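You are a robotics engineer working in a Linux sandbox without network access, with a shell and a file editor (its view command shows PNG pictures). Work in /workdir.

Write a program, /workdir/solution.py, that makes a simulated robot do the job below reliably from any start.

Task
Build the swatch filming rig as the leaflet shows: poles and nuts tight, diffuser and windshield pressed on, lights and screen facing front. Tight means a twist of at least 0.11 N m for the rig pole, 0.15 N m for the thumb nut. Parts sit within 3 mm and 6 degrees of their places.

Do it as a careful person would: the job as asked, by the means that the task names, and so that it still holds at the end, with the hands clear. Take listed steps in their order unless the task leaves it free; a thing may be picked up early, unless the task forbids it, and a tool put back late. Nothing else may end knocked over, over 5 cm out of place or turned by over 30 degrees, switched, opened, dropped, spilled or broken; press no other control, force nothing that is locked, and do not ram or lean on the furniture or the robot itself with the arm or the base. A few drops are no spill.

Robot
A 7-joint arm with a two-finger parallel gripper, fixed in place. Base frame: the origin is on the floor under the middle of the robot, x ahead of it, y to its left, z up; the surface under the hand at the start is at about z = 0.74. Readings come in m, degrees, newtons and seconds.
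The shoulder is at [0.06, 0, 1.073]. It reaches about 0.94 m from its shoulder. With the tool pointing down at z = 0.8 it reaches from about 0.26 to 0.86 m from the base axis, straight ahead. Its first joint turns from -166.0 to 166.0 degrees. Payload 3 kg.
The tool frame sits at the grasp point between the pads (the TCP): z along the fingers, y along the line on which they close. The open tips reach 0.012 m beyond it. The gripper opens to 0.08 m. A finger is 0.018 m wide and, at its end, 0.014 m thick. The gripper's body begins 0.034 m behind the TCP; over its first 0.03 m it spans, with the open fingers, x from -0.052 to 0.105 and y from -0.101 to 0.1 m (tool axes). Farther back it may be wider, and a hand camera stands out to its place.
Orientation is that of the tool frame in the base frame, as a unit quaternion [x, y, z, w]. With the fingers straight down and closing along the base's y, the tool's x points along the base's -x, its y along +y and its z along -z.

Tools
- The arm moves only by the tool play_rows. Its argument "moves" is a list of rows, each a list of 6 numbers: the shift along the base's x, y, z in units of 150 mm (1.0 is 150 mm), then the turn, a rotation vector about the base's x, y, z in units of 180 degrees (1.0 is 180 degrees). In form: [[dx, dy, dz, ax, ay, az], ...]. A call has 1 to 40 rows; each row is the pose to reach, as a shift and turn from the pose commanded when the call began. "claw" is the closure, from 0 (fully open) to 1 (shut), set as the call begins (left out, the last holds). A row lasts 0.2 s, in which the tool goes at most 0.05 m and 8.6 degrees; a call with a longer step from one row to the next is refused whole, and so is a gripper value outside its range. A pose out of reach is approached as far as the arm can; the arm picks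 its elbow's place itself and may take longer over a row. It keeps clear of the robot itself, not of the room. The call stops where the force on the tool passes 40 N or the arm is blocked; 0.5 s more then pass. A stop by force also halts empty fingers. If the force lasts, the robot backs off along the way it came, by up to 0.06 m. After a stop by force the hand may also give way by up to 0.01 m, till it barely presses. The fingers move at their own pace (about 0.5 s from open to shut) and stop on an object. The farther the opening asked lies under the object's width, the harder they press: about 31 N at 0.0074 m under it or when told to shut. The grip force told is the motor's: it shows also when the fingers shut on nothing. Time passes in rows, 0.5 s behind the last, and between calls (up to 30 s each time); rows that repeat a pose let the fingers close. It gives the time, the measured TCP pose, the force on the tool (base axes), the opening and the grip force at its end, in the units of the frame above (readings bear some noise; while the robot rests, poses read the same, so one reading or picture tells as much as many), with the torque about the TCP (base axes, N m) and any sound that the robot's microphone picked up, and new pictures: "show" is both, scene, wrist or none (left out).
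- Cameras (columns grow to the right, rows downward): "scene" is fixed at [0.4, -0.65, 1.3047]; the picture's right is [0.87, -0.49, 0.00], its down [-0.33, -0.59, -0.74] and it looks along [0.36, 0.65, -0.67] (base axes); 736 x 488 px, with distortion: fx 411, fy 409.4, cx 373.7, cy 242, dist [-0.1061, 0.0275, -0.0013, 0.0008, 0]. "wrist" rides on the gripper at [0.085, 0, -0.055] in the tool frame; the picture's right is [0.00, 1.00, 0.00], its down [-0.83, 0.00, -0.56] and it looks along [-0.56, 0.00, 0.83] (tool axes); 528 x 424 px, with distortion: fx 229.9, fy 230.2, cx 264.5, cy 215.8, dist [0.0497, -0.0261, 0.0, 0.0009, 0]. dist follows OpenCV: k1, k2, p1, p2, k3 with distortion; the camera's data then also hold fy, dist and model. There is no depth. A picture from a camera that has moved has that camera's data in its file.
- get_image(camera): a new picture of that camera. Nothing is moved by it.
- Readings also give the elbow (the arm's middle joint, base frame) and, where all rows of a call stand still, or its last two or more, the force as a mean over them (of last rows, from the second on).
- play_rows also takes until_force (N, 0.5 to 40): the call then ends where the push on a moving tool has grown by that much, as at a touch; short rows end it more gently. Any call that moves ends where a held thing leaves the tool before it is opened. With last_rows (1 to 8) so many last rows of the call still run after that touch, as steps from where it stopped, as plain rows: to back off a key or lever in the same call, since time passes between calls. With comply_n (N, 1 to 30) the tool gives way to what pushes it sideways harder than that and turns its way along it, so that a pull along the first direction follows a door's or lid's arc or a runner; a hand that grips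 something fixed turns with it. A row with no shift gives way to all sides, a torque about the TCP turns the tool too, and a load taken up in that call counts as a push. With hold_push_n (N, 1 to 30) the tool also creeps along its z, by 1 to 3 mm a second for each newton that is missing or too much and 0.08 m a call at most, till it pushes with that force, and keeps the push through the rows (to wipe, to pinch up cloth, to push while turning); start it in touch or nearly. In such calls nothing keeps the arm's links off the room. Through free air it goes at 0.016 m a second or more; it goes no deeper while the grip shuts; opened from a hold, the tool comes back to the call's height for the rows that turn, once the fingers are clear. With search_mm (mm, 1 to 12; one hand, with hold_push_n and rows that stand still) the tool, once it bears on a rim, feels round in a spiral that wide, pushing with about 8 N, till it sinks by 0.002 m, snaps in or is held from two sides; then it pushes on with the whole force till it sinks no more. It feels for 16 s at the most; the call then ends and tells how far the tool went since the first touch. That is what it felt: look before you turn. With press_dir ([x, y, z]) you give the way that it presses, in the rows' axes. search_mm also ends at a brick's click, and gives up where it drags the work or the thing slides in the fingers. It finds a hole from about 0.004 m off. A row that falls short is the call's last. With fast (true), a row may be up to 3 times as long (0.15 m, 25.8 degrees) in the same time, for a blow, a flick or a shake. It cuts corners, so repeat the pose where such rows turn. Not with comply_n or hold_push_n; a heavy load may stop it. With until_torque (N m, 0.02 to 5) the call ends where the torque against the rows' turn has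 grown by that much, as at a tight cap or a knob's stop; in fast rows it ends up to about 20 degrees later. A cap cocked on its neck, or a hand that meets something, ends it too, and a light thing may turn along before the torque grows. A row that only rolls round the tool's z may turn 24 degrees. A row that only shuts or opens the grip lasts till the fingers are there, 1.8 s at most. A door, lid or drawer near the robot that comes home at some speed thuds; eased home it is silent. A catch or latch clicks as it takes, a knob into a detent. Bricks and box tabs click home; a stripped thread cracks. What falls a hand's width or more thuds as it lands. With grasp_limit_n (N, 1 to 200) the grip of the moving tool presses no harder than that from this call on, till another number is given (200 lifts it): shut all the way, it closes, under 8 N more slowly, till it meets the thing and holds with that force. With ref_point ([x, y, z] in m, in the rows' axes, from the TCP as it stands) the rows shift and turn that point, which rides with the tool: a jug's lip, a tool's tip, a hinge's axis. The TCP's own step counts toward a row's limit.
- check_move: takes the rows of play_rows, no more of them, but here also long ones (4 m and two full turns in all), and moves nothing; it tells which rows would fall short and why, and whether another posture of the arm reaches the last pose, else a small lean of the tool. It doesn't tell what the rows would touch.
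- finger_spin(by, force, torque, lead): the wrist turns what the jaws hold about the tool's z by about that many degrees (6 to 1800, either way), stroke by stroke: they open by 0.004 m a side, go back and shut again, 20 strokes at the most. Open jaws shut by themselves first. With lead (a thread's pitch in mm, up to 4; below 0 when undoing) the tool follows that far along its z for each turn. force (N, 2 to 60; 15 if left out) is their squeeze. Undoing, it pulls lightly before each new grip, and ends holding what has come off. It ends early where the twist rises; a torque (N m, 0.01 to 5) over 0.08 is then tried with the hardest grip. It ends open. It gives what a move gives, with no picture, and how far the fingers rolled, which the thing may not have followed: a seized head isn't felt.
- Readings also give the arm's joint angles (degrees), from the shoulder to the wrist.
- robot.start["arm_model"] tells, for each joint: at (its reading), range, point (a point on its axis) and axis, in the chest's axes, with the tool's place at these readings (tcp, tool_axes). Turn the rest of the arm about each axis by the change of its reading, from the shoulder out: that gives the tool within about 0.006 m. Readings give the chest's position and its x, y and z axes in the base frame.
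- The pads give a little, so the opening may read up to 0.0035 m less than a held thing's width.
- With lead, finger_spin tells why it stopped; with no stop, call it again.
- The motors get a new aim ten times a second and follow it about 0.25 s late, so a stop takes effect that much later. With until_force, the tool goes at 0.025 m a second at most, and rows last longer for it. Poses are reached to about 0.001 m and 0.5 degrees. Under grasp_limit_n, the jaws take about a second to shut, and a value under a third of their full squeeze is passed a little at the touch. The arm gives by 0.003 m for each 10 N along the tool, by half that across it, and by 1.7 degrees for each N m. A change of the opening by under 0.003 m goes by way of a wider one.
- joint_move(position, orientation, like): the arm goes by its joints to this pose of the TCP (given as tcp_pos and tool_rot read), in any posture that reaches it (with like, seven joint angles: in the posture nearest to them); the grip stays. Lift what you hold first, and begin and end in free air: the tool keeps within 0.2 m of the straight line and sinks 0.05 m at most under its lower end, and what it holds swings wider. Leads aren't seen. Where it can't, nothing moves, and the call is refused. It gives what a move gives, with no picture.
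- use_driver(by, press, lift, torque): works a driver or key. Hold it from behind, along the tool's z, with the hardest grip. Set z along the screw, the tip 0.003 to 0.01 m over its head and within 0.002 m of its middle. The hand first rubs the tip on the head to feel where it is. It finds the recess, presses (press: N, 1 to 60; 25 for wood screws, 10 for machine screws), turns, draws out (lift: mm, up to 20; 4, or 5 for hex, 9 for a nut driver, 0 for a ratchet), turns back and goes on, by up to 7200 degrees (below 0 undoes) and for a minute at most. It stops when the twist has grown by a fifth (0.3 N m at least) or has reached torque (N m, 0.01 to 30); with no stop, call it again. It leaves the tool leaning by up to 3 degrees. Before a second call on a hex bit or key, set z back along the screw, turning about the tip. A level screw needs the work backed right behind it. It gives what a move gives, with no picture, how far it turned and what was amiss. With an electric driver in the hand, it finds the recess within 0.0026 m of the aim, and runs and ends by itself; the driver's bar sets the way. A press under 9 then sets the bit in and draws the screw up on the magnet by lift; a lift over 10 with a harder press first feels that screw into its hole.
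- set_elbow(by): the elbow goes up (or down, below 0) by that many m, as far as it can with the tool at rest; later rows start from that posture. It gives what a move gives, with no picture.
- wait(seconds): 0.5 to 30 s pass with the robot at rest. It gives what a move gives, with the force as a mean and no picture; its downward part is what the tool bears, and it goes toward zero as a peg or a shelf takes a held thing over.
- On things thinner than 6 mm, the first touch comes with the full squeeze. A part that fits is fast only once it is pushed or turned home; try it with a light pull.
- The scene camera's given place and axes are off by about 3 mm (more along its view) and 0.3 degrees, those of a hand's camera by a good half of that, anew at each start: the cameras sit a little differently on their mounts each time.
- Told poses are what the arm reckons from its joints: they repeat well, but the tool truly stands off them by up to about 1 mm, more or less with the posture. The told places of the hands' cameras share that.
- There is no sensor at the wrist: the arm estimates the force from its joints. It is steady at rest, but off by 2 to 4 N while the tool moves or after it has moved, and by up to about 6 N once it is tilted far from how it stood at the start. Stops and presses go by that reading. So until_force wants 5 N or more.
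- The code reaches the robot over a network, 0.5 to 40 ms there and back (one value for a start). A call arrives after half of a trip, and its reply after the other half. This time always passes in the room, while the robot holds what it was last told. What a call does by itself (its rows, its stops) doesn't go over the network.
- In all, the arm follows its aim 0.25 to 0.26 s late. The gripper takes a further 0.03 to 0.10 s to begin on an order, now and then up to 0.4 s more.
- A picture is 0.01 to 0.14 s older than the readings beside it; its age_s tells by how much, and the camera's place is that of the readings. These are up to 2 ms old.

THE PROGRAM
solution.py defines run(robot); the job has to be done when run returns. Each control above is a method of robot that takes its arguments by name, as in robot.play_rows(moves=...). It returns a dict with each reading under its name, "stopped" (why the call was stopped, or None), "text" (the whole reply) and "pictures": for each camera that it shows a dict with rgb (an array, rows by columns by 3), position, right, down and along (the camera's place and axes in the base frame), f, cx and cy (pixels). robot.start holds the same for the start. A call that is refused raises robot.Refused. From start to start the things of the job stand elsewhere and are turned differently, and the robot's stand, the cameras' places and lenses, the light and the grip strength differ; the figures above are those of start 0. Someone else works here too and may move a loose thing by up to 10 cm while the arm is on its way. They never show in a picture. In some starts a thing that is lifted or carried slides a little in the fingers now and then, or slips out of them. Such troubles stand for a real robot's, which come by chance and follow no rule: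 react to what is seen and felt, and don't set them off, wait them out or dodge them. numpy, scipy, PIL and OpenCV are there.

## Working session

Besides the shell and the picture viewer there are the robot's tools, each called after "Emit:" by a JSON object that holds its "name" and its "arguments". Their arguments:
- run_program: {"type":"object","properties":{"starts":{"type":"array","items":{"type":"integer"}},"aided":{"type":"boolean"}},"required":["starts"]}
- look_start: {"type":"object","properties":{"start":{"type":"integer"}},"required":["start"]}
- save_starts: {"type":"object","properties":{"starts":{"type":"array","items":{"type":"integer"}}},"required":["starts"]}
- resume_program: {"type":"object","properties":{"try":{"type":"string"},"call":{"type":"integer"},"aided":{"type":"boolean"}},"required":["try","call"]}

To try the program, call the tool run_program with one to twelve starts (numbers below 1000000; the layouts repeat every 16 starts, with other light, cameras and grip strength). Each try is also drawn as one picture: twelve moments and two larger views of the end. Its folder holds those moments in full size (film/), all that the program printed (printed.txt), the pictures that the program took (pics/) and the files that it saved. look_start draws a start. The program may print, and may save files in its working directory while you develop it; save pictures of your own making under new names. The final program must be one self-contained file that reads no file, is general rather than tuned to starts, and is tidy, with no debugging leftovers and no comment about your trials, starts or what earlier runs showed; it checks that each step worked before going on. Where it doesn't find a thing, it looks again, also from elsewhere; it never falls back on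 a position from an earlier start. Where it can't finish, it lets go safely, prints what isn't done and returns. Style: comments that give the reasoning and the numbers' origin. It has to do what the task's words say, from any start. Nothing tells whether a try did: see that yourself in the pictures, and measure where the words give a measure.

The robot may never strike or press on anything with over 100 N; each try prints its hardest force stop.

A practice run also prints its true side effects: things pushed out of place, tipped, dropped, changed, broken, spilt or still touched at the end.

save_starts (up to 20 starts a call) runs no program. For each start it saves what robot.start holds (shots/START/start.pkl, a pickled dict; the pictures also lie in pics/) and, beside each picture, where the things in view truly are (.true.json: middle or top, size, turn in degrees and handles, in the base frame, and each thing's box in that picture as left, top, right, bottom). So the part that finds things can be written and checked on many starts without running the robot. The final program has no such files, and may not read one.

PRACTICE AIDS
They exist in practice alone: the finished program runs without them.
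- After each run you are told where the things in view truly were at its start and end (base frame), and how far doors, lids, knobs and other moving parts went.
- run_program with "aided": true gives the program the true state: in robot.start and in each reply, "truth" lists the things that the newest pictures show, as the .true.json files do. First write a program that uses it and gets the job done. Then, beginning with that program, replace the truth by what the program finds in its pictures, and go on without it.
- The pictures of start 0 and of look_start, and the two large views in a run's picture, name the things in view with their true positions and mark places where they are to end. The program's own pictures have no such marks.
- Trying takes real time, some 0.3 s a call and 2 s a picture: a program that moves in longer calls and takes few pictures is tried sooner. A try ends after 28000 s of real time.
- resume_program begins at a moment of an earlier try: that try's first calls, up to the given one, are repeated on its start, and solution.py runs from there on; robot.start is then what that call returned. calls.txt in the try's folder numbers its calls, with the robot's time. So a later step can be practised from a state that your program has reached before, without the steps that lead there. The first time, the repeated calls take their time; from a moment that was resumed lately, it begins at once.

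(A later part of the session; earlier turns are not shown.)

```bash
cd /workdir; cat src/f_find.py; sed -n 290,304p src/g_build.py
```

```text
# ----------------------------------------------------------------------------- finding things

CELL = 5.0
STAND, REACH = 270.0, 1020.0        # how far the robot's own dark stand reaches, and how far its hand
# Ratings under which a thing counts as gone, and from which as seen and as seen for sure.
GONE, SEEN, SURE = 0.2, 0.36, 0.5


def likeness(tone, *paints):
    misfit = np.min([dot(off, off) for off in ((tone - PAINTS[paint][0]) / PAINTS[paint][1] for paint in paints)], 0)
    return (1 / (1 + misfit ** 3)).astype(np.float32)


def rate(body, views, others, shifts=np.zeros((1, 3))):
    """From 0 to 1, how well the pictures show a body's edges and paints if it is moved by each shift."""
    others = [other for other in others if other is not body]
    edges = Edges(body, views, others, 6 + np.ceil(norm(shifts).max() / 2))
    if not edges.count:
        return np.zeros(len(shifts))
    weight = np.where(edges.outer, 1, 0.3)
    sharp = weight @ edges.support(edges.across @ shifts.T / edges.pixel[:, None]) / (weight.sum() + 2)
    shape, alike = body.shape, [np.zeros((2, len(shifts)))]
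    some = np.flatnonzero(shape.paints)[:150]
    for view in views:
        eye = carry(inv(body.pose), view.eye)
        seen = some[dot(shape.normals[some], unit(eye - shape.points[some])) > 0.35]
        points = carry(body.pose, shape.points[seen] - 0.5 * shape.normals[seen])
        shown = ~shape.blocks(eye, shape.points[seen], -0.3) & view.sees(points, others)
        alike += [likeness(view.sample(points[shown & (shape.paints[seen] == paint), None] + shifts, view.tone), paint)
                  for paint in set(shape.paints[seen[shown]])]
    return sharp * np.sqrt(np.concatenate(alike).mean(0))


def yaw_sector(kind, up):
    """The turn about the vertical after which a resting part looks the same again; 0 if it is round."""
    alike = sum(dot(pose[:3, :3] @ up, up) > 0.999 for pose in kind.alike)
    return 360 / alike if alike < ROUND else 0


def best_views(body, views, others, count):
    """The views that show most of a body, and from as many sides as may be."""
    points = body.points[:20]
    sights = np.reshape([view.eye - body.middle for view in views], (-1, 3))
    worth = np.array([view.sees(points, others).mean() * view.focal[0] for view in views]) / (norm(sights) + 150)
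    chosen = []
    while len(chosen) < count and worth.max(initial=0) > 0:
        chosen.append(views[worth.argmax()])
        worth *= np.minimum(norm(unit(sights) - unit(sights[worth.argmax()])) / 0.5, 1)
    return chosen


class Search:
    """Looks for parts on the table, in several pictures at once."""

    def __init__(self, views, borders, leaflet):
        self.views, self.borders, self.leaflet, self.grid = views, borders, leaflet, table_grid((400, 0), 900)
        self.painted = functools.cache(self.painted)

    def painted(self, view, paints):
        """For each pixel, how like the paints it is and whether it counts; the leaflet shows all paints."""
        alike, counts = likeness(view.tone, *paints), view.unhidden * (1 - view.silhouette(self.leaflet))
        if "milky" in paints:
            # Its tint is hardly other than the table's, but it shows as a band lighter than either side.
            alike *= cv2.morphologyEx(view.tone[..., 0], cv2.MORPH_TOPHAT, np.ones((31, 31))) > 0.1
        return np.dstack([alike * counts, counts])

    def spots(self, part, others):
        """Yields places where the pictures agree on a patch of a part's paint, of about its size."""
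        height = np.median(part.points[np.isin(part.shape.paints, part.shape.sought), 2]) - TABLE
        points, size = self.grid + height * Z, min(part.shape.radius, 60)
        alike, shown = sum(view.sample(points, self.painted(view, part.shape.sought)) for view in self.views).T
        allowed = within(self.borders, points, 10) & (norm(points[..., :2]) > STAND) & (norm(points[..., :2]) < REACH)
        share = (alike / (shown + 0.7)).T ** 2 * allowed
        for other in others:
            near = norm(points - other.middle) < other.shape.radius + 8
            share[near] *= other.distance(points[near]) > 8
        patch = ndimage.gaussian_filter(share, size / 3 / CELL) - ndimage.gaussian_filter(share, 1.5 * size / CELL)
        patch *= allowed
        enough = max(patch.max() / 6, 0.003)
        while patch.max() > enough:
            spot = points[np.unravel_index(patch.argmax(), patch.shape)]
            yield spot * (X + Y)
            patch[norm(points - spot) < max(0.7 * part.shape.radius, 28)] = 0

    def guess(self, shapes, pose, others):
        """The turn and shift of a pose in which the shapes' outlines hold most of their paint, and its score."""
        part = Body(shapes[0], pose)
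        # A spot of the diffuser lies on its ring, far from its middle.
        step, reach = max(part.shape.radius / 9, 4), 9 if part.shape is DIFFUSER else 5
        shifts = step * np.mgrid[-reach:reach + 1, -reach:reach + 1, :1].reshape(3, -1).T
        poses = np.array([nudged(pose, 0, yaw * Z, part.middle)
                          for yaw in spread(0, yaw_sector(part.shape, pose[2, :3]), 12)[:-1]])
        views, scores = best_views(part, self.views, others, 6), []
        for shape in shapes:
            points, a, b = shape.edges[:3, ::len(shape.edges[0]) // 40 + 1, 1]
            probes = np.r_[points + 1.2 * step * unit(a + b), (shape.points + 1.2 * step * shape.normals)[:24],
                           (shape.points - 1.5 * shape.normals)[:40]]
            sums = np.zeros((len(shifts), len(poses), 2, 2))
            for view in views:
                eyes = carry_each(inv(poses), view.eye[None]).transpose(0, 2, 1)
                inside, hidden = (one.blocks(eyes, 2 * probes - eyes, 0) for one in (shape, part.shape))
                sides = np.stack([inside, ~inside], 1) & ((shape is part.shape) | ~hidden[:, None])
                moves = view.project(part.middle + shifts) - view.project(part.middle)
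                pixels = view.project(carry_each(poses, probes).transpose(0, 2, 1)) + moves[:, None, None]
                sums += sides.astype(np.float32) @ read_off(self.painted(view, shape.sought), pixels)
            scores.append(sums[..., 0] / (sums[..., 1] + 20) @ [1, -1])
        by, which = np.unravel_index(np.argmax(np.mean(scores, 0)), scores[0].shape)
        return np.mean(scores, 0).max(), shift(shifts[by]) @ poses[which]

    def find(self, kind, others, props):
        """The best sighting of a part that is none of the others: its rating, the part and any holder.

        It is sought on the table, and then on top of the props.
        """
        best, found = 0.0, []
        alike = [other for other in others if set(other.shape.sought) & set(kind.sought)]
        for on_top, rest in itertools.product([False] + [True] * bool(props), kind.rests):
            if on_top and rest.holder:
                continue
            # Once it is seen for sure, the other ways of resting need only be tried on that spot.
            sure, shapes = best > SURE, [kind] + [rest.holder] * bool(rest.holder)
            pose, beside = kind.resting(rest.up, rest.height + 6 * on_top), alike if on_top else others
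            spots = [found[0].middle * (X + Y)] if sure else self.spots(Body(kind, pose), beside)
            for some in itertools.batched(itertools.islice(spots, 10 if on_top else 30), 10):
                guesses = [self.guess(shapes, shift(spot) @ pose, beside) for spot in some]
                guesses = [guess for guess in guesses if on_top or not overlaps(Body(kind, guess[1]), others, 0.25)]
                for _, guess in sorted(guesses, key=lambda guess: -guess[0])[:2]:
                    bodies = [Body(shape, guess) for shape in shapes]
                    views = best_views(bodies[0], self.views, beside, 5)
                    rating = settle_on(bodies[0], views, props) if on_top else settle(bodies, views, others)
                    if rating > best + 0.03 * (sure + on_top) and not overlaps(bodies[0], others, 0.1):
                        best, found = rating, bodies
                if best > SURE:
                    break
        return best, found


def table_grid(centre, reach):
    steps = np.arange(-reach, reach + 1, CELL)
    return np.dstack(np.meshgrid(centre[0] + steps, centre[1] + steps, [TABLE], indexing="ij"))


def within(borders, points, margin):
    return np.all([points @ normal < offset - margin for normal, offset in [*borders, (-Z, 0)]], 0)


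def overlaps(part, others, share):
    points = part.points[:100]
    return any((other.distance(points) < -0.5).mean() > share for other in others
               if norm(other.middle - part.middle) < other.shape.radius + part.shape.radius)


def right_way_up(part, views):
    """A part's pose, turned over if its telltale face proves to be at the other end."""
    kind = part.shape
    depth = (kind.points @ kind.telltale).max()
    band = depth * kind.telltale + np.mgrid[-10:11, -2:3, :1].reshape(3, -1).T * [kind.points[:, 0].max() / 15, 1, 1]

    def evidence(levels):
        # A plain face varies by under 6 %; print makes that over 15 %, and a hole is over 40 % darker than its rim.
        if kind is BATTERY:
            return levels.std() - 0.1
        return min(levels[:10].mean(), levels[-10:].mean()) - levels[40:65].mean() - 0.2

    def shown(pose):
        points, normal = carry(pose, band), pose[:3, :3] @ kind.telltale
        facing = [unit(view.eye - points[0]) @ normal * view.sees(points).all() for view in views]
        view = views[np.argmax(facing)]
        return evidence(view.sample(points, view.tone)[:, 0]) * (max(facing) > 0.25)

    print("label", shown(part.pose), shown(part.pose @ shift(2 * kind.middle[2] * Z) @ turn(X, 180)))
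    return max(part.pose, part.pose @ shift(2 * kind.middle[2] * Z) @ turn(X, 180), key=shown)


def settle(bodies, views, others, reach=12):
    """Brings a resting part (with its holder) to the shift and turn that rate best; returns the rating."""
    part, kind = bodies[0], bodies[0].shape
    sector = yaw_sector(kind, part.pose[2, :3])
    step = min(350 / kind.radius, 12)
    ends = (0, 180) if sector == 360 and kind.telltale is None else (0,)
    yaws = [end + by * step for end in ends for by in range(-2, 3)] if sector else [0]
    shifts = np.mgrid[-reach:reach + 1:2, -reach:reach + 1:2, :1].reshape(3, -1).T
    turned = [nudged(part.pose, 0, yaw * Z, part.middle) for yaw in yaws]
    ratings = np.array([sum(rate(Body(body.shape, pose), views, others, shifts) for body in bodies) for pose in turned])
    which, by = np.unravel_index(ratings.argmax(), ratings.shape)
    for body in bodies:
        body.pose = shift(shifts[by]) @ turned[which]
    fit(bodies, views, (3, 3, 0.3, 0, 0, 8 * bool(sector)), others, widths=(2, 1.5, 1.2))
    return np.mean([rate(body, views, [*others, *bodies]) for body in bodies])


def settle_on(part, views, props):
    """As settle, for a part that is raised and tilted by the low things under it; 0 if there are none."""
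    under = np.concatenate([prop.points for prop in props])
    under = under[under[:, 2] < TABLE + LOW]
    for reach in (12, 6, 0):
        points = part.points
        floor = np.array([under[near, 2].max(initial=TABLE) for near in KDTree(under[:, :2]).query_ball_point(points[:, :2], 3)])
        if floor.max() == TABLE:
            return 0
        # It rests where its middle is lowest with none of its points under the floor.
        levers = np.c_[np.ones(len(points)), np.cross(points - part.middle, Z)[:, :2]]
        rise, *tilt = linprog(X, -levers, points[:, 2] - floor, bounds=[(None, None)] + [(-0.4, 0.4)] * 2).x
        part.pose = nudged(part.pose, rise * Z, np.degrees([*tilt, 0]), part.middle)
        if reach:
            settle([part], views, props, reach)
    fit([part], views, (2, 2, 2, 4, 4, 3), props)
    return rate(part, views, props)[0]


def slide_in_hand(held, first, views, downs):
    """How a held part has moved since the first picture, or None. All is in the tool's frame.

    It may have slid in one of the given directions and swivelled between the pads; a ring that is
    held by its wall can also droop.
    """
    kind = held.shape
    by_wall = kind in (RING_LIGHT, DIFFUSER) and abs(held.middle[1]) > 20
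    slack = (2, 1, 2, 3, 3, 3) if by_wall else (2, 0.1, 2, 0.1, 3, 0.1)

    def fitted(pose, these, *widths):
        body = Body(kind, pose)
        fit([body], these, slack, about=0 * Z, widths=widths)
        return body.pose

    def way(pose):
        return norm(carry(pose, kind.points[:60]) - carry(before, kind.points[:60])).max()

    def worth(pose):
        return rate(Body(kind, pose), views, [])[0] / (1 + way(pose) / 150)

    # Comparing fit with fit cancels the errors of the model and the camera.
    before = fitted(held.pose, [first], 2, 1.5)
    starts = [shift(by * down) @ turn(Y, swivel) @ before for swivel in range(-20, 21, 5)
              for by, down in [(0, Z), *itertools.product((3, 6, 9, 12), downs)]]
    starts += [turn(axis, by) @ before for axis in (X, Z) for by in (-8, -4, 4, 8) if by_wall]
    likely = sorted((fitted(start, views[:1], 8, 4) for start in starts), key=worth)[-3:]
    now = max((fitted(pose, views, 2.5, 2, 1.5) for pose in [before, *likely]), key=worth)
    print("   slide", kind.name, "%.2f %.2f %.2f way %.1f" % (rate(Body(kind, before), [first], [])[0], worth(before), worth(now), way(now)), (now @ inv(before))[:3, 3].round(1), rotvec(now @ inv(before)).round(1))
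    # The ring light fills the picture; a smaller part has to fit clearly better before a move is believed.
    margin = 0 if kind is RING_LIGHT else 0.15 * worth(before) + 0.03
    return now @ inv(before) if way(now) > 0.7 and worth(now) > worth(before) + margin else None


def table_borders(views, leaflet, foot):
    """The table's edges as (outward normal, offset): the straight lines beyond which it is darker."""
    levels = [np.where(view.unhidden > view.silhouette([leaflet]) + 0.5, view.tone[..., 0], np.nan) for view in views]
    standing = np.r_[foot.points, leaflet.points]

    def border(yaw):
        out, along = turn(Z, bearing(leaflet.pose[:3, 0]) + yaw)[:3, :2].T
        offsets, sideways = (standing @ out).max() + np.arange(0, 500, CELL), foot.middle @ along + spread(-500, 500, 20)
        lines = TABLE * Z + offsets[:, None, None] * out + sideways[:, None] * along
        level = np.array([view.sample(lines, image) for view, image in zip(views, levels)])
        drop = level[:, :-4] - level[:, 4:]
        share = (drop > 0.12).sum((0, 2)) / (np.isfinite(drop).sum((0, 2)) + 10)
        return share.max(), out, offsets[share.argmax() + 2]

    frames = [[border(askew + side) for side in range(0, 360, 90)] for askew in range(-20, 21)]
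    best = max(frames, key=lambda frame: sum(share for share, *_ in frame))
    return [(out, offset) for share, out, offset in best if share > 0.45]


def other_things(views, bodies, borders):
    """Points in whatever else stands on the table: where no picture sees through to a plain surface."""
    def busy(view):
        steps = cv2.morphologyEx(view.tone, cv2.MORPH_GRADIENT, np.ones((3, 3)))
        marked = (steps[..., 0] > 0.2) | (norm(view.tone[..., 1:]) > 0.14)
        known = view.silhouette(bodies)
        return np.dstack([cv2.morphologyEx(marked * (1 - known), cv2.MORPH_CLOSE, np.ones((13, 13))), 1 - known])

    grid = table_grid((400, 0), 1000)[::2, ::2]
    on_table = within(borders, grid, 30)
    images = [busy(view) * view.unhidden[..., None] for view in views]
    known = KDTree(np.concatenate([body.points for body in bodies]))
    # What stands on the table is unbroken from there up, so each level is sought over the last.
    filled, found = on_table, []
    for height in range(12, 320, 14):
        points = grid + height * Z
        taken, shown = np.moveaxis(sum(view.sample(points, image) for view, image in zip(views, images)), 2, 0)
        filled = on_table & ndimage.binary_dilation(filled) & (taken > 0.7 * shown + 0.6)
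        filled[filled] = known.query(points[filled], distance_upper_bound=20)[0] > 15
        found.append(grid[filled] + (height + 7) * Z)
    return np.concatenate(found)
    def back_off(self):
        """Draws the fingers back and lifts them; returns the pictures from on the way."""
        self.arm.move(self.arm.aim @ shift(-BACK_OFF * Z), 13)
        views = [self.look()]
        self.arm.move_by(50 * Z)
        return views + [self.look()]

    def let_go(self):
        self.held = None
        self.arm.stay(gap=opening(self.width))
        return self.back_off()

    def shove(self, body, plan):
        arm = self.arm
        self.approach(body, plan)
```

```bash
cd /workdir; cat src/e_plan.py
```

```text
# ----------------------------------------------------------------------------- planning

SLACK = 6.0         # room between each open finger and the part
BACK_OFF = 25.0     # the last stretch of an approach runs along the fingers
AMPLE = 25.0        # more clearance than this earns nothing
AWKWARD = 3.0       # a pick that costs more than this has little room or is near a joint's end
REGRASP = 3.0       # the cost of having to take hold of a part once more
LOW = 40.0          # things lower than this pass under the hand's body, and don't topple if shoved
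CHANCE = np.random.default_rng(0)

Grasps = namedtuple("Grasps", "poses width cost")
# What to do next with a part. tool: the hand's pose in the part's frame when it comes to it with
# that gap. Then it either shoves the part a way, or holds it at grasp and takes it to the rig,
# or to a target on the table if there is one.
Plan = namedtuple("Plan", "cost tool gap posture way grasp width target", defaults=[np.inf] + [None] * 7)


def opening(width):
    return int(min(FULL_GAP, round(width + 2 * SLACK)))


@functools.cache
def grasps_of(kind):
    """Tool poses in a part's frame: every grip from all round its closing axis, at several depths."""
    pad = np.array([(x, 0, z) for x in spread(-8, 8, 2) for z in spread(-5, 11, 2)])
    found = []
    for grip in kind.grips:
        sides = [side for across in (Z, np.cross(Z, grip.axis)) for side in (across, -across)]
        poses = []
        for tilt, anchor in itertools.product(np.arange(0, 360, 7.5), grip.anchors):
            ahead = turn(grip.axis, tilt)[:3, 2]
            lifts = [0 * Z] + [by * up for up in sides if dot(up, ahead) < -0.55 for by in (3, 6, 9, 10.5, 12)]
            for lift, closing in itertools.product(lifts, (grip.axis, -grip.axis)):
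                poses.append(shift(anchor + lift - 3 * ahead))
                poses[-1][:3, :3] = np.stack([np.cross(closing, ahead), closing, ahead], 1)
        poses = np.array(poses)
        hand = hand_shape(round(grip.width))
        poses = poses[gaps_to(poses, hand.bounds[2:], kind.points).min(1) > 1.9]
        poses = poses[carry_each(poses, hand.corners[:16])[:, 2].min(1) > kind.sunk]
        pressed = [kind.distance(carry_each(poses, pad + side * (grip.width / 2 - 1.2) * Y).transpose(0, 2, 1)) < 0
                   for side in (-1, 1)]
        cover = np.min(np.sum(pressed, 2), 0)
        cover = cover / cover.max()
        found += [(pose, grip.width, grip.cost + kind.dislike(pose) + 3 * (1 - share) ** 2)
                  for pose, share in zip(poses, cover) if share > 0.25]
    return Grasps(*map(np.array, zip(*found)))


def above_table(poses, gap):
    return (poses[..., 2, :3] @ hand_shape(gap).corners.T).min(-1) + poses[..., 2, 3] > TABLE + 1.2


def grasps_on_table(kind, up):
    """Which of a part's grasps are level and clear of the table while it has the given axis up."""
    poses = kind.resting(up) @ kind.alike[:, None] @ grasps_of(kind).poses
    return ((np.abs(poses[..., 2, 1]) < 0.05) & above_table(poses, 0)).any(0)


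def gaps_to(poses, bounds, points):
    """How far the points keep from each of the boxes that ride on each pose (up to a few cm)."""
    gaps = np.full((len(poses), len(bounds)), 2 * AMPLE, np.float32)
    middles, halves = bounds.mean(1).astype(np.float32), (bounds[:, 1] - bounds[:, 0]).astype(np.float32) / 2
    points = points.astype(np.float32)
    for first in range(0, len(poses), 24):
        part = poses[first:first + 24]
        back = inv(part).astype(np.float32)
        centres, extents = carry_each(part, middles), np.abs(part[:, :3, :3]) @ halves.T + AMPLE + 6
        lows, highs = (centres - extents).min(0).T, (centres + extents).max(0).T
        for k, (middle, half) in enumerate(zip(middles, halves)):
            near = points[((points > lows[k]) & (points < highs[k])).all(1)]
            if len(near):
                excess = np.abs(carry_each(back, near) - middle[:, None]) - half[:, None]
                gaps[first:first + 24, k] = outside(excess.transpose(0, 2, 1)).min(1)
    return gaps


def thinned(points, step):
    return points[np.unique((points // step).astype(int), axis=0, return_index=True)[1]]


class Room:
    """What the arm has to keep clear of: the table, the bodies on it and the walls."""

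    def __init__(self, kinematics, bodies, borders, clutter=np.zeros((0, 3))):
        # Any border of the table is taken for a wall, unless the robot stands beyond it.
        self.kinematics, self.borders = kinematics, borders
        self.walls = [(normal, offset) for normal, offset in borders if offset > 0]
        points = np.concatenate([body.points for body in bodies] + [clutter])
        self.points = thinned(points[np.argsort(-points[:, 2])], 5)

    def box_gaps(self, poses, shape):
        corners = carry_each(poses, shape.corners).reshape(len(poses), 3, -1, 8)
        gaps = gaps_to(poses, shape.bounds, self.points)
        for normal, offset in self.walls:
            gaps = np.minimum(gaps, offset - np.einsum("c,ncbk->nbk", normal, corners).max(2))
        return gaps, corners[:, 2].min(2) - TABLE

    def clearance(self, poses, postures, gap, held=None):
        """The room to spare about hand and arm, after allowing for how well each bit is known."""
        gaps, heights = self.box_gaps(poses, hand_shape(gap))
        # The fingers are near what was measured, so less will do for them, and least under their tips.
        beside = gaps_to(shift(8 * Z) @ poses, hand_shape(gap).bounds[:4], self.points)
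        spare = [3 * beside.min(1) - 4, 25 * (np.minimum(gaps, heights)[:, :4].min(1) - 1.2),
                 gaps[:, 4:].min(1) - 6, 2.5 * heights[:, 4:].min(1) - 10]
        centres, radii = self.kinematics.balls(postures)
        high = self.points[self.points[:, 2] > (centres[..., 2] - radii).min() - AMPLE]
        if len(high):
            spare.append((KDTree(high).query(centres, distance_upper_bound=100)[0] - radii).min(1))
        spare += [(offset - centres @ normal - radii).min(1) for normal, offset in [(-Z, -TABLE), *self.walls]]
        if held is not None:
            spare.append(np.min(self.box_gaps(poses @ held.pose, held.shape), (0, 2)) - 2)
        return np.minimum(np.min(spare, 0), AMPLE)

    def costs(self, poses, gap):
        """How awkward it is to open or shut the fingers at each pose, and the postures for it."""
        costs, postures = np.full(len(poses), np.inf), np.zeros((len(poses), 7))
        tilt = angle(poses[:, :3, 2], -Z)
        left = np.flatnonzero((tilt < 95) & above_table(poses, gap))
        if len(left):
            postures[left], ease = self.kinematics.inverse(poses[left])
            left, ease = left[ease > 0.2], ease[ease > 0.2]
        spare = np.full(len(left), AMPLE)
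        for back, up in ((0, 0), (BACK_OFF, 0), (BACK_OFF, 50)):
            if len(left):
                there = shift(up * Z) @ poses[left] @ shift(-back * Z)
                near, easy = self.kinematics.follow(there, postures[left])
                ease, spare = np.minimum(ease, easy), np.minimum(spare, self.clearance(there, near, gap))
                keep = (ease > 0.2) & (spare > 0)
                left, ease, spare = left[keep], ease[keep], spare[keep]
        if len(left):
            camera_low = np.maximum(-poses[left, 2, 0], 0)
            costs[left] = (4 * (1 - np.minimum(ease, 1)) ** 2 + 4 * (1 - spare / AMPLE) ** 3 + 6 * np.exp(-spare / 3)
                           + 0.5 * (tilt[left] / 45) ** 2 + camera_low)
        return costs, postures

    def grasp_costs(self, kind, pose, loose, upright=False, span=0, wanted=True):
        """For each grasp of a part at a pose: its cost, and the best tool pose and posture among those alike."""
        grasps = grasps_of(kind)
        poses = pose @ kind.alike[:, None] @ grasps.poses
        costs, postures = np.full(poses.shape[:2], np.inf), np.zeros(poses.shape[:2] + (7,))
        usable = (np.abs(poses[..., 2, 1]) * loose < 0.05 + askew(pose)) & wanted
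        if upright:
            usable &= (poses[..., 2, 2] < -0.999) & (norm(grasps.poses[:, :2, 3]) < 0.1)
        for width in set(grasps.width):
            chosen = usable & (grasps.width == width)
            costs[chosen], postures[chosen] = self.costs(poses[chosen], opening(max(width, span)))
        # A part that is held far from its middle may swivel between the pads.
        costs += np.abs(np.cross(poses[..., :3, 3] - carry(pose, kind.middle), poses[..., :3, 1])[..., 2]) / 60
        best = costs.argmin(0), np.arange(costs.shape[1])
        return costs[best] + grasps.cost / 2, poses[best], postures[best]

    def headroom(self, spots):
        """How far it is from each spot to the nearest thing that isn't low."""
        return KDTree(self.points[self.points[:, 2] > TABLE + LOW, :2]).query(spots[..., :2])[0]

    def free_spots(self, radius, count=3):
        """Roomy places on the table at a handy distance, the best first."""
        spots = np.mgrid[-200:900:20, -900:900:20].reshape(2, -1).T.astype(float)
        distance = norm(spots - self.kinematics.shoulder[:2])
        free = KDTree(self.points[:, :2]).query(spots)[0]
        inside = np.min([offset - spots @ normal[:2] for normal, offset in self.borders], 0)
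        worth = np.minimum(free, radius + 40) + np.minimum(self.headroom(spots), 190) / 2 - np.abs(distance - 560) / 3
        worth += np.minimum(inside, 130)
        worth[(inside < radius + 25) | (free < 0.6 * radius + 15) | (free > 200) | (distance < 360)] = -np.inf
        chosen = []
        while len(chosen) < count and np.isfinite(worth.max()):
            chosen.append(spots[worth.argmax()])
            worth[norm(spots - chosen[-1]) < 110] = -np.inf
        return chosen

    def viewpoint(self, target, views, gap, others, elevations=(35, 55)):
        """The tool pose and posture from which a look at some points adds most to the given views."""
        last, middle = views[-1], target.mean(0)
        eye = carry(inv(last.carrier), last.eye)
        sideways = unit(np.cross(middle - self.kinematics.shoulder, Z))
        poses = np.array([
            shift(middle - distance * (turn(Z, yaw) @ turn(Y, elevation))[:3, 0]) @ turn(sideways, outward)
            @ turn(Z, yaw + askew) @ turn(Y, min(elevation - 45, 0)) @ DOWN @ shift(-eye)
            for distance, elevation, yaw, askew, outward
            in itertools.product((150, 200, 260, 340), elevations, range(0, 360, 20), (-25, 0, 25), (0, 25))])

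        def knowledge(eyes):
            # Left and right edges check each other, so a picture tells most about the sideways direction.
            level = unit(np.cross(eyes - middle, Z))
            axes = np.stack([level, np.cross(level, unit(eyes - middle)) / 2.5], 2)
            return axes @ axes.transpose(0, 2, 1) / (100 + norm(eyes - middle))[:, None, None] ** 2

        eyes = carry_each(poses, eye[None])[..., 0]
        known = knowledge(np.array([view.eye for view in views])).sum(0)
        shown = last.sees(carry(last.carrier, carry_each(inv(poses), target).transpose(0, 2, 1)), margin=15).mean(1)
        costs = np.log(np.einsum("nii->n", inv(known + knowledge(eyes))[:, :2, :2])) + 4 * (1 - shown)
        postures, ease = self.kinematics.inverse(poses)
        costs += 2 * (1 - np.minimum(ease, 1)) ** 2 + np.abs(postures[:, 4]) / 200
        best = np.inf, None
        for k in np.argsort(costs):
            if costs[k] < best[0] and ease[k] > 0.2 and self.clearance(poses[[k]], postures[[k]], gap)[0] >= AMPLE:
                hidden = np.any([other.blocks(eyes[k], target + 5 * unit(eyes[k] - target), 0) for other in others], 0)
                best = min(best, (costs[k] + 4 * hidden.mean(), k))
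        return None if best[1] is None else (poses[best[1]], postures[best[1]])

    def route(self, start, start_posture, end, end_posture, gap, held=None):
        """The lowest clear way between two poses, as (pose, posture) stops for moves by the joints."""
        def raised(pose, posture, level):
            inward = unit((self.kinematics.shoulder - pose[:3, 3]) * (X + Y))
            poses = np.array([shift((level - pose[2, 3]) * Z + by * inward) @ pose for by in (0, 30, 60, 100, -50)])
            postures, ease = self.kinematics.follow(poses, posture)
            return [(p, q) for p, q, e in zip(poses, postures, ease) if e > 0.15 and level > pose[2, 3] + 10][:1]

        def strayed(posture):
            """Up to three stops, each the nearest to the free air overhead of some picked at random about the last."""
            overhead = (start[:3, 3] + end[:3, 3] + self.kinematics.shoulder) / 3 * (X + Y) + (TABLE + 560) * Z
            for _ in range(CHANCE.integers(4)):
                postures = np.clip(posture + CHANCE.uniform(-25, 25, (20, 7)), *self.kinematics.limits + [[10], [-10]])
                postures[:, 3] = np.clip(postures[:, 3], 60, 155)
                poses = self.kinematics.forward(postures)[0]
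                best = norm(poses[:, :3, 3] - overhead).argmin()
                posture = postures[best]
                yield poses[best], posture

        def ways():
            for level in np.arange(min(start[2, 3], end[2, 3]), TABLE + 560, 40):
                yield *raised(start, start_posture, level), *raised(end, end_posture, level)
            # Near a joint's end the hand can't rise as it stands; then stops are picked at random.
            for _ in range(200 * (best[1] is None)):
                yield *strayed(start_posture), *reversed([*strayed(end_posture)])

        best = -np.inf, None
        for way in ways():
            stops = [(start, start_posture), *way, (end, end_posture)]
            path = np.concatenate([np.linspace(a, b, 2 + int(np.abs((b - a) / [1, 1, 2, 1, 3, 3, 6]).max() / 1.2))
                                   for (_, a), (_, b) in zip(stops, stops[1:])])
            poses = self.kinematics.forward(path)[0]
            spare = self.clearance(poses, path, gap, held)
            # Near its ends a way can't have more room than the ends have.
            wanted = np.min([np.full(len(path), AMPLE - 5)] + [
                spare[k] - 3 + 0.15 * norm(poses[:, :3, 3] - poses[k, :3, 3]) for k in (0, -1)], 0)
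            margin = (spare - wanted).min()
            if margin >= 0:
                return stops[1:]
            if margin > best[0] and spare.min() > min(spare[0], spare[-1], 3) - 3:
                best = margin, stops[1:]
        return best[1]


def cheapest(plans):
    return min(plans, key=lambda plan: plan.cost, default=Plan())


def plan_transfer(room, part, goal, upright, spots=None):
    """The first move on the cheapest way to a goal.

    The way leads over the table if no grasp suits both ends, or if spots are given for that.
    """
    kind, grasps = part.shape, grasps_of(part.shape)
    place = room.grasp_costs(kind, goal, False, upright)[0]
    picks = [(0, *room.grasp_costs(kind, part.pose, True))]
    if picks[0][1].min() > AWKWARD:
        picks += [(span, *room.grasp_costs(kind, part.pose @ by, True, span=span)) for by, span in kind.rough]
    easiest = min(pick[1].min() for pick in picks)

    def transfers(onward, target):
        for (nudge, _), (span, costs, poses, postures) in zip([(np.eye(4), 0), *kind.rough], picks):
            k = (costs + onward).argmin()
            yield Plan((costs + onward)[k] + bool(span), inv(part.pose) @ poses[k], opening(max(grasps.width[k], span)),
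                       postures[k], None, inv(part.pose @ nudge) @ poses[k], grasps.width[k], target)

    best, stages = next(transfers(place, None)) if spots is None else Plan(), []
    spots = room.free_spots(kind.radius) if spots is None else spots
    # The axis that is up as the part is let go, and as it is taken again. One that has fallen over may have to
    # be turned round as it lies; so near the table the hand can't tip it fully, and lets it fall the rest.
    now, ways = part.pose[2, :3].round(), [(up, up, 1.5) for up in kind.steady]
    if now[2] < 1:
        ways += [(unit(up + np.tan(np.radians(by)) * side), up, 1.5) for up, by, side in kind.tips if up[2] > now[2]]
        ways += [(now, now, 2 * REGRASP)] * all((now != up).any() for up in kind.steady)
    for spot, (left, up, reluctance) in itertools.product(spots, ways):
        if best.cost <= easiest + place.min() + REGRASP + reluctance + len(stages) / 8:
            continue
        # Only those grasps are worked out that lead here, or on from here.
        come = [grasps_on_table(kind, other) for _, other, _ in ways if (other != up).any()]
        come += [costs < min(costs.min() + 2, np.sort(costs)[60]) if (up == now).all() else costs < np.inf
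                 for _, costs, _, _ in picks]
        go = [place < np.inf] + [grasps_on_table(kind, other) for other, rest, _ in ways if (rest != up).any()]
        for yaw in range(0, 360 // (len(kind.alike) if abs(left[2]) == 1 else 1), 30):
            pose, rest = (shift(*spot, 0) @ turn(Z, yaw) @ kind.resting(axis) for axis in (left, up))
            if room.box_gaps(pose[None], kind)[0].min() > 12:
                stages.append((pose, room.grasp_costs(kind, pose, True, wanted=np.any(come, 0))[0],
                               room.grasp_costs(kind, rest, True, wanted=np.any(go, 0))[0]))
        # What it costs to get the part to its goal from each grasp, with one more change of grip each round.
        to_go = place
        for _ in range(3):
            options = [(leave + REGRASP + (take + to_go).min(), pose) for pose, leave, take in stages]
            to_go = np.min([place] + [onward for onward, _ in options], 0)
        best = cheapest([best] + [plan for option in options for plan in transfers(*option)])
    if easiest > AWKWARD + REGRASP and part.points[:, 2].max() < TABLE + LOW:
        def cost_at(pose):
            # Even where it still can't be gripped, it is better off farther from the tall things.
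            gain = np.diff([room.headroom(carry(at, kind.middle)) for at in (part.pose, pose)])[0]
            return min(room.grasp_costs(kind, pose, True)[0].min(), 40 - gain / 5 if gain > 5 else np.inf)

        shove = plan_shove(room, part, cost_at, 80)
        best = cheapest([best, shove._replace(cost=shove.cost + REGRASP + place.min())])
    return best


def plan_shove(room, body, cost_at, farthest):
    """The best way to shove a body along the table, given the cost of working with it at a pose."""
    def room_at(way):
        return Body(body.shape, shift(way) @ body.pose).distance(room.points).min()

    points, up, plans = body.points - body.middle, body.pose[2, :3], []
    for by in range(0, 360, 90 if yaw_sector(body.shape, up) else 30):
        # Two fingers apart, square to a face, keep the body from turning.
        yaw = turn(Z, bearing(body.pose[:3, np.abs(up).argmin()]) + by)
        ahead, across = yaw[:3, :2].T
        gap = int(min(FULL_GAP, 0.4 * np.ptp(points @ across)))
        face = body.middle * (X + Y) + (points @ ahead).min() * ahead + (TABLE + 7) * Z
        leads, leans, flips = np.array(list(itertools.product((5, 7, 10, 14), range(-30, 21, 10), (0, 180)))).T
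        poses = np.array([shift(face - (9 + lead) * ahead) @ yaw @ turn(Y, lean) @ turn(Z, flip) @ DOWN @ shift(-12 * Z)
                          for lead, lean, flip in zip(leads, leans, flips)])
        costs, postures = Room(room.kinematics, [body], room.borders, room.points).costs(poses, gap)
        for length in range(10, farthest + 1, 10):
            way = length * ahead
            if np.isinf(costs.min()) or room_at(way) < min(room_at(0 * way), 3) or not within(
                    room.borders, body.points + way, 10).all():
                break
            both = np.maximum(costs, room.costs(shift(way) @ poses, gap)[0]) + leads / 100
            k = both.argmin()
            plans.append(Plan(both[k] + length / 50 + cost_at(shift(way) @ body.pose), inv(body.pose) @ poses[k], gap,
                              postures[k], way + leads[k] * ahead))
    return cheapest(plans)
```

```bash
cd /workdir; cat src/dev1.py; cat mk1.sh; cat u0.py; cat w9.py; cat ed.py; cat lg.sh
```

```text
import pickle,time,traceback,os
np.set_printoptions(precision=2,suppress=True,linewidth=200)
KINDS={k.name:k for k in list(globals().values()) if isinstance(k,Kind)}
SHAPES={n:k for n,k in list(globals().items()) if isinstance(k,Shape) and n.isupper()}
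NAME={id(k):n for n,k in SHAPES.items()}
def brief(r):
    skip=('joint angles','elbow','chest','joints allow','tool_rot','moment','grip_force','tcp_pos','t:')
    return ' | '.join(l[:110] for l in r['text'].split('\n') if not l.startswith(skip)).replace('wrist_force','F').replace('finger_gap','gap').replace('the force on the tool changed by as much as was asked; the commanded pose now lies on the','FORCE')
class Spy:
    def __init__(s,robot): s.r=robot; s.start=robot.start; s.Refused=robot.Refused; s.n=0; s.truth=robot.start.get('truth') or []; s.pic=None
    def __getattr__(s,n):
        def call(**k):
            s.n+=1
            try: r=getattr(s.r,n)(**k)
            except s.Refused as e: print('   !',s.n,n,'REFUSED',e); raise
            if n=='get_image': s.truth=r.get('truth') or []; s.pic=r['pictures'][k['camera']]
            elif r['stopped'] and 'as was asked' not in r['text'] and n!='finger_spin' or 'heard' in r['text'] or 'reach' in r['text']: print('   !',s.n,n,brief(r))
            return r
        return call
_fit=fit
QUIET=[0]
def fit(bodies,views,*a,**k):
    m=_fit(bodies,views,*a,**k)
    if not QUIET[0]: print('   fit',NAME.get(id(bodies[0].shape)),len(bodies),len(views),m)
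    return m
def quiet(f):
    def g(*a,**k):
        QUIET[0]+=1
        try: return f(*a,**k)
        finally: QUIET[0]-=1
    return g
slide_in_hand=quiet(slide_in_hand); settle=quiet(settle); Builder.lean_on_rig=quiet(Builder.lean_on_rig)
_find=Search.find
def find(s,kind,others,props):
    QUIET[0]+=1; r,f=_find(s,kind,others,props); QUIET[0]-=1; print('  FIND',kind.name,len(s.views),'%.2f'%r,f and (f[0].middle.round(),round(bearing(f[0].pose[:3,0])),f[0].pose[2,:3].round(2),len(f))); return r,f
Search.find=find
class Dev(Builder):
    last={}
    def look(s):
        v=super().look(); c=dict(s.robot.pic); c.update(n=s.robot.n,joints=s.arm.joints,tool=s.arm.pose,gap=s.arm.gap,truth=s.robot.truth,mount=s.mount.told@s.mount.error,told=s.mount.told,held=s.held and (NAME[id(s.held.shape)],s.held.pose),bodies=[(NAME[id(b.shape)],b.pose) for b in s.bodies()],by=traceback.extract_stack()[-2].name)
        c['rgb']=cv2.imencode('.png',np.ascontiguousarray(c['rgb']))[1]; pickle.dump(c,open('shots.pkl','ab'))
        if s.held:
            b=Body(s.held.shape,s.arm.pose@s.held.pose); t=s.near(b)
            if t: print('   look',s.robot.n,'held true-est',(1000*np.array(t['centre'])-b.middle)@s.arm.pose[:3,:3],'tilt',t['tilt'],'est %.0f'%angle(b.pose[:3,2],Z),'gap %.1f'%s.arm.gap)
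        for t in s.robot.truth:
            L=s.last.setdefault(t['name'],[]); p=1000*np.array(t['centre'])
            if not(s.held and s.held.shape.name==t['name']) and min([norm(p-q) for q in L]+[norm(p-b.middle) for n,b in s.rig.items() if n!='foot']+[99])>8:
                if len(L)>=1+(t['name'] in('rig pole','thumb nut')): print('  TRUE MOVE',s.robot.n,t['name'],L[-1],p,t['tilt'],'tcp',s.arm.pose[:3,3].round())
                L.append(p)
        return v
    def near(s,b):
        T=[t for t in s.robot.truth if t['name']==b.shape.name]
        return min(T,key=lambda t:norm(1000*np.array(t['centre'])-b.middle)) if T else None
    def note(s,tag,goal):
        if tag=='slid': return
        if tag=='on': return print('   on rig',s.robot.n,goal[0],np.array(goal[1]),goal[2])
        if tag=='peg':
            t=s.near(goal)
            if t:
                print('   peg',s.robot.n,'true',t['yaw']%90,'est %.0f'%(bearing(goal.pose[:3,0])%90))
            return
        if s.held: s.kind=s.held.shape; print('  ',tag,s.robot.n,*difference(goal,s.arm.pose@s.held.pose),brief(s.arm.reply))
        if tag=='down' and s.robot.truth: s.look()
        if tag!='spin':
            b=Body(s.kind,goal); t=s.near(b); f=s.near(s.foot); R=s.foot.pose[:3,:3]
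            if t: print('  ',tag,'true-goal',(1000*np.array(t['centre'])-b.middle)@R,t['yaw'],t['tilt'],f and ('foot',(1000*np.array(f['centre'])-s.foot.middle)@R,f['yaw'],f['tilt']))
    def confirm(s,part,view):
        sh=np.mgrid[-4:5:2,-4:5:2,:1].reshape(3,-1).T
        print('   confirm',s.robot.n,*['%s%s=%.0f'%('*'*(b is part),NAME[id(b.shape)][:5].lower(),100*rate(b,[view],s.bodies(),sh).max()) for b in [s.foot,*s.loose] if s.in_plain_view(b,view,400)])
        super().confirm(part,view)
    def approach(s,part,plan):
        T=part.pose@plan.tool; print(' pick',part.shape.name,s.robot.n,'cost %.1f tilt %.0f gap %.0f'%(plan.cost,angle(T[:3,2],-Z),plan.gap),plan.tool[:3,3].round(),plan.posture.round(),plan.way,plan.target is not None and plan.target[:3,3].round())
        super().approach(part,plan)
    def advance(s,steps):
        s.save(); print('STEP',steps[0].name,s.robot.n,s.arm.reply['t'],time.ctime()[11:19],flush=True)
        if steps[0].name==STOP: raise KeyboardInterrupt
        super().advance(steps)
    troubles=0
    def recover(s):
        s.save(); print('RECOVER',s.robot.n); s.troubles+=1
        if s.troubles>PATIENCE: raise KeyboardInterrupt
        super().recover()
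    def save(s):
        def e(b): return b and (NAME[id(b.shape)],b.pose)
        pickle.dump(dict(n=s.robot.n,told=s.mount.told,error=s.mount.error,rig={n:e(b) for n,b in s.rig.items()},seats=s.seats,loose=list(map(e,s.loose)),fix=list(map(e,s.fixtures)),held=e(s.held),width=s.width,borders=s.borders,clutter=s.clutter,aim=s.arm.aim,hanging=s.hanging,joints=s.arm.joints,kin=s.kinematics.__dict__),open('state%d.pkl'%s.robot.n,'wb'))
    def restore(s,p):
        def e(x): return x and Body(SHAPES[x[0]],x[1])
        d=pickle.load(open(p,'rb')); s.robot.n=d['n']; s.mount.told,s.mount.error=d['told'],d['error']; s.arm.aim=d['aim']; s.kinematics.__dict__=d['kin']
        s.rig={n:e(x) for n,x in d['rig'].items()}; s.seats=d['seats']; s.loose=list(map(e,d['loose'])); s.fixtures=list(map(e,d['fix'])); s.borders,s.clutter,s.held,s.width=d['borders'],d['clutter'],e(d['held']),d['width']; s.surveyed=True; s.hanging=d.get('hanging',False)
def run(robot):
    robot=Spy(robot)
    if RESUME: robot.start={**pickle.load(open('/workdir/shots/0/start.pkl','rb')),**{k:v for k,v in robot.start.items() if k!='pictures'}}
    b=Dev(robot)
    try:
        b.restore(RESUME) if RESUME else b.survey()
        b.save(); print('mount',b.mount.error[:3,3],rotvec(b.mount.error),len(b.clutter),robot.n,time.ctime()[11:19])
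        HOOK(b)
        b.build()
        b.save(); print('DONE',robot.n,time.ctime()[11:19])
    except BaseException: print(traceback.format_exc())
    print(' '*2500)
PATIENCE=4; RESUME=None; STOP=None; CHEAT=False; HOOK=lambda b:None
cat src/a_geom.py src/b_parts.py src/c_view.py src/d_arm.py src/e_plan.py src/f_find.py src/g_build.py src/dev1.py - > solution.py
from devlib import *; import time,os
from mont import mont,up
PARTS=['a_geom','b_parts','c_view','d_arm','e_plan']+(['f_find'] if os.path.exists('src/f_find.py') else [])
G=load(*PARTS); globals().update(G)
np.set_printoptions(precision=2,suppress=True,linewidth=200)
KINDS={k.name:k for k in G.values() if isinstance(k,Kind)}
SHAPES={n:k for n,k in G.items() if isinstance(k,Shape) and n.isupper()}
NAME={id(k):n for n,k in SHAPES.items()}
W2=pickle.load(open('worlds2.pkl','rb'))
def world(i): return [Body(SHAPES[n],p) for n,p in W2[i%16][0]]
def survey(st,cal=True):
    S=loadall(SURV[st]); V=[]; m=None
    for c in S:
        if c['tag']=='scene': v=View(c,Mount(c,np.eye(4)),np.eye(4))
        else:
            T=told_pose(dict(tcp_pos=c['tcp'],tool_rot=c['rot'])); m=m or Mount(c,T); v=View(c,m,T,[Body(hand_in_view(80),T)])
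        v.tag=c['tag']; v.truth=c['truth']; V.append(v)
    if cal:
        p=f'/tmp/mount{st}.npy'
        if os.path.exists(p): m.error[:]=np.load(p)
        else: calibrate([b for b in world(st) if b.shape is FOOT],[v for v in V if v.tag in('high','low')]); np.save(p,m.error)
    return V
def build_views(run):
    out=[]
    for c in loadall(f'runs/{run.replace("_","_start")}/shots.pkl'):
        m=Mount(c,c['tool']); m.told=c['mount']
        cov=[Body(hand_in_view(round(c['gap'])),c['tool'])]+([Body(SHAPES[c['held'][0]],c['tool']@c['held'][1])] if c['held'] else [])
        v=View(c,m,c['tool'],cov); v.n=c['n']; v.truth=c['truth']; v.bodies=[Body(SHAPES[n],p) for n,p in c['bodies']]; v.held=c['held'] and cov[1]; out.append(v)
    return out
def face(v,pose,o,ex,ey,xr,yr,s=6,grid=10,gamma=.6):
    A,B=np.meshgrid(np.arange(xr[0],xr[1],1/s),np.arange(yr[1],yr[0],-1/s))
    P=carry(pose,np.array(o)+A[...,None]*ex+B[...,None]*ey)
    im=(np.clip(cv2.remap(v.rgb,v.project(P),None,cv2.INTER_CUBIC)*.85,0,1)**gamma*255).astype(np.uint8)
    for x in range(int(np.ceil(xr[0]/grid))*grid,xr[1],grid):
        for y in range(int(np.ceil(yr[0]/grid))*grid,yr[1],grid): cv2.drawMarker(im,(int((x-xr[0])*s),int((yr[1]-y)*s)),(0,255,0),0,4)
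        cv2.putText(im,str(x),(int((x-xr[0])*s)-8,12),0,0.35,(0,255,255))
    for y in range(int(np.ceil(yr[0]/grid))*grid,yr[1],grid): cv2.putText(im,str(y),(0,int((yr[1]-y)*s)+4),0,0.35,(0,255,255))
    return im
def plan_view(B,bo=(),cl=np.zeros((0,3)),c=None,half=560,s=0.6,label=''):
    c=[b for b in B if b.shape is FOOT][0].middle if c is None else c; n=int(2*half*s); im=np.full((n,n,3),255,np.uint8)
    def px(P): return np.c_[(c[1]-P[:,1]+half)*s,(c[0]-P[:,0]+half)*s].astype(int)
    def put(P,f):
        P=P[np.argsort(P[:,2])]
        for p,z in zip(px(P),P[:,2]): cv2.circle(im,(int(p[0]),int(p[1])),1,f(min((z-740)/160,1)),-1)
    put(np.concatenate([b.points for b in B]),lambda h:(int(170-170*h),int(170-170*h),int(170+85*h)))
    put(cl,lambda h:(255,int(200-200*h),0)); put(np.array([[60,0,900.]]),lambda h:(0,160,0))
    for nn,o in bo:
        p=px(np.array([nn*o+k*2000*np.cross(Z,nn) for k in(-1,1)])); cv2.line(im,tuple(map(int,p[0])),tuple(map(int,p[1])),(0,160,0))
    cv2.putText(im,label,(4,16),0,.6,(0,0,0)); return im
def state(p):
    d=pickle.load(open('runs/'+p.replace('_','_start').replace(':','/state')+'.pkl','rb')); e=lambda x:Body(SHAPES[x[0]],x[1])
    K=Kinematics.__new__(Kinematics); K.__dict__=d['kin']
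    return [e(x) for x in [*d['rig'].values(),*d['loose'],*d['fix']]],d['borders'],d['clutter'],K
from u0 import *
import sys
ims=[]
for st,name in [a.split('=') for a in sys.argv[1:]]:
    B,bo,cl,K=state(st); step=[s for s in STEPS if s.name.startswith(name)][0]
    foot=[b for b in B if b.shape is FOOT][0]; part=[b for b in B if b.shape is step.kind][-1]
    r=Room(K,[b for b in B if b is not part],bo,cl); goal=foot.pose@step.seat@shift(8*(step.kind is DIFFUSER)*Z)
    a=r.grasp_costs(step.kind,part.pose,True)[0]; b=r.grasp_costs(step.kind,goal,False,bool(step.torque))[0]
    t=time.time(); p=plan_transfer(r,part,goal,bool(step.torque))
    print(st,name,part.middle.round(),part.pose[2,:3].round(),'pick',a.min(),np.isfinite(a).sum(),'place',b.min(),np.isfinite(b).sum(),'plan',p.cost,p.target is not None and p.target[:3].round(1).tolist(),p.way,'%.0fs'%(time.time()-t),'foot',foot.middle.round(),round(bearing(foot.pose[:3,0])),'was',world(int(st[4:6]))[0].middle.round())
    ims.append(plan_view(B,bo,cl,half=520,s=.42,label=st)[...,::-1])
mont(ims,'pics/a.png',2)
def sub(p,*pairs):
    p='/workdir/src/'+p+'.py'; s=open(p).read()
    for a,b in zip(pairs[::2],pairs[1::2]):
        if isinstance(a,tuple):
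            i=s.index(a[0]); j=s.index(a[1],i) if a[1] else len(s); s=s[:i]+b+s[j:]
        else:
            assert s.count(a)==1,(p,a,s.count(a)); s=s.replace(a,b)
    open(p,'w').write(s)
# usage: lg.sh run_start from to [grep]
sed -n "/${2:-.}/,/${3:-ZZZ}/p" runs/$(echo $1 | sed 's/_/_start/')/printed.txt | grep -v '^  File\|^    [a-z~^ ]\|^ *$' | grep -E "${4:-.}" | sed 's/  */ /g; s/ sd .*//; s/t: [0-9.]* | p: [^|]*| //; s/F: [^|]*| mean force/mF/; s/stopped in row/row/; s/FORCE ro/FORCE/; s/array//; s/\(gap [0-9]*\..\)[0-9]*/\1/' | cut -c1-${5:-170}
```

```bash
cd /workdir; sh lg.sh 034_74 "STEP left nut" "STEP fill" "spin|down|Trying|pick|left|TRUE|!" 210 | head -70
```

```text
STEP left nut 229 512.6 00:45:32
 pick thumb nut 229 cost 0.4 tilt 0 gap 38 [ 0. 0. 16.] [ 17. 32. 0. 127. 0. 20. -43.] None False
Trying again: the thumb nut slipped out of the grip.
 on rig 263 left pole [0.71] 3
STEP left nut 263 556.0 00:46:12
 pick thumb nut 263 cost 0.5 tilt 0 gap 38 [ 0. 0. 16.] [ 17. 32. 0. 127. 0. 20. -43.] None False
 TRUE MOVE 272 thumb nut [574. 159. 747.] [627. 122. 747.] 0 tcp [573. 159. 781.]
Trying again: the thumb nut doesn't show as it was thought to stand.
 on rig 289 left pole [0.66] 3
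STEP left nut 289 596.2 00:46:45
 pick thumb nut 289 cost 0.4 tilt 0 gap 38 [ 0. 0. 16.] [ 12. 37. 0. 118. 0. 25. -78.] None False
 down 310 [0.05 0.05 5.71] [ 0.05 0.25 -0.08] F: [1.8, -0.9, 1.3] | gap: 0.0246 | row 6: FORCE
 down true-goal [ 0.73 -1.24 5.83] 104.0 0 ('foot', ([ 0.92, -0.51, -0.74]), 120.0, 0)
 spin 312 [ 0.08 -0.46 -0.1 ] [ 0.61 -0.21 179.42] mF: [0.8, -0.36, 1.88] | gap: 0.039 | fingers rolled: 720.0 | strokes: 5
 spin 314 [ 0.08 -0.16 -1.7 ] [ 0.61 -0.21 178.94] mF: [1.05, 0.56, 1.71] | gap: 0.039 | fingers rolled: 720.0 | strokes: 6
 spin 316 [ 0.07 -0.32 -2.6 ] [ 1.22 -0.41 178.94] mF: [1.44, -0.32, 1.57] | gap: 0.039 | fingers rolled: 720.0 | strokes: 6
 spin 318 [ 0.2 -0.13 -2.3 ] [ 0.52 0.14 178.69] mF: [1.83, -0.48, 1.88] | gap: 0.04 | fingers rolled: 55.0 | strokes: 2 | stopped: the twist at the wrist rose to the torque asked for
 TRUE MOVE 321 thumb nut [627. 122. 747.] [533. 280. 863.] 0 tcp [533. 280. 900.]
 left true-goal [ 0.38 0.13 -0.17] 90.0 0 ('foot', ([ 0.91, -0.88, -0.66]), 120.0, 0)
 on rig 325 left nut [0.76] 3
 pick thumb nut 325 cost 0.5 tilt 0 gap 38 [ 0. 0. 16.] [ 21. 28. -0. 136. -0. 15. -189.] None False
 down 350 [-0.09 -0.04 5.82] [ 0.08 -0.11 0.17] F: [0.4, -0.8, 2.4] | gap: 0.025 | row 6: FORCE
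 down true-goal [ 1.06 -0.94 5.75] -10.0 0 ('foot', ([ 0.39, -0.21, -0.8 ]), 121.0, 0)
 spin 352 [ 0.6 0.94 -1.5 ] [ -0.49 0.13 179.74] mF: [1.34, 0.26, 0.65] | gap: 0.039 | fingers rolled: 720.0 | strokes: 5
 spin 354 [ 0.5 0.84 -1.7 ] [ -0.49 0.13 179.33] mF: [1.86, 0.02, 2.07] | gap: 0.039 | fingers rolled: 720.0 | strokes: 6
 spin 356 [ 0.44 0.58 -2.1 ] [ -0.67 0.44 179.17] mF: [1.95, -0.21, 1.65] | gap: 0.0397 | fingers rolled: 720.0 | strokes: 6
 spin 358 [-0.09 0.26 -0.2 ] [ -0. 0. 179.59] mF: [1.82, 0.28, 1.47] | gap: 0.0384 | fingers rolled: 720.0 | strokes: 7
 spin 360 [ 0.06 -0. -0.1 ] [ -0.83 0.35 179.74] mF: [0.85, 0.03, 1.47] | gap: 0.0387 | fingers rolled: 720.0 | strokes: 6
 spin 362 [0.31 0.66 0.2 ] [ -0. 0. 179.84] mF: [1.94, 0.45, 1.43] | gap: 0.0387 | fingers rolled: 720.0 | strokes: 6
 spin 364 [-0.02 0.63 0.9 ] [ 0.45 -0.14 30.21] mF: [0.82, 0.86, 1.28] | gap: 0.0384 | fingers rolled: 690.0 | strokes: 7
 spin 366 [-0.69 3.06 2. ] [-0.12 -0.08 30.7 ] mF: [1.47, 0.02, 1.79] | gap: 0.0387 | fingers rolled: 720.0 | strokes: 6
 TRUE MOVE 370 thumb nut [533. 280. 863.] [436. 444. 863.] 0 tcp [437. 442. 905.]
Trying again: the right nut didn't come tight (None).
Trying again: the thumb nut is nowhere to be seen.
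 on rig 418 left pole [0.47] 1
 on rig 418 left nut [0.63] 1
```

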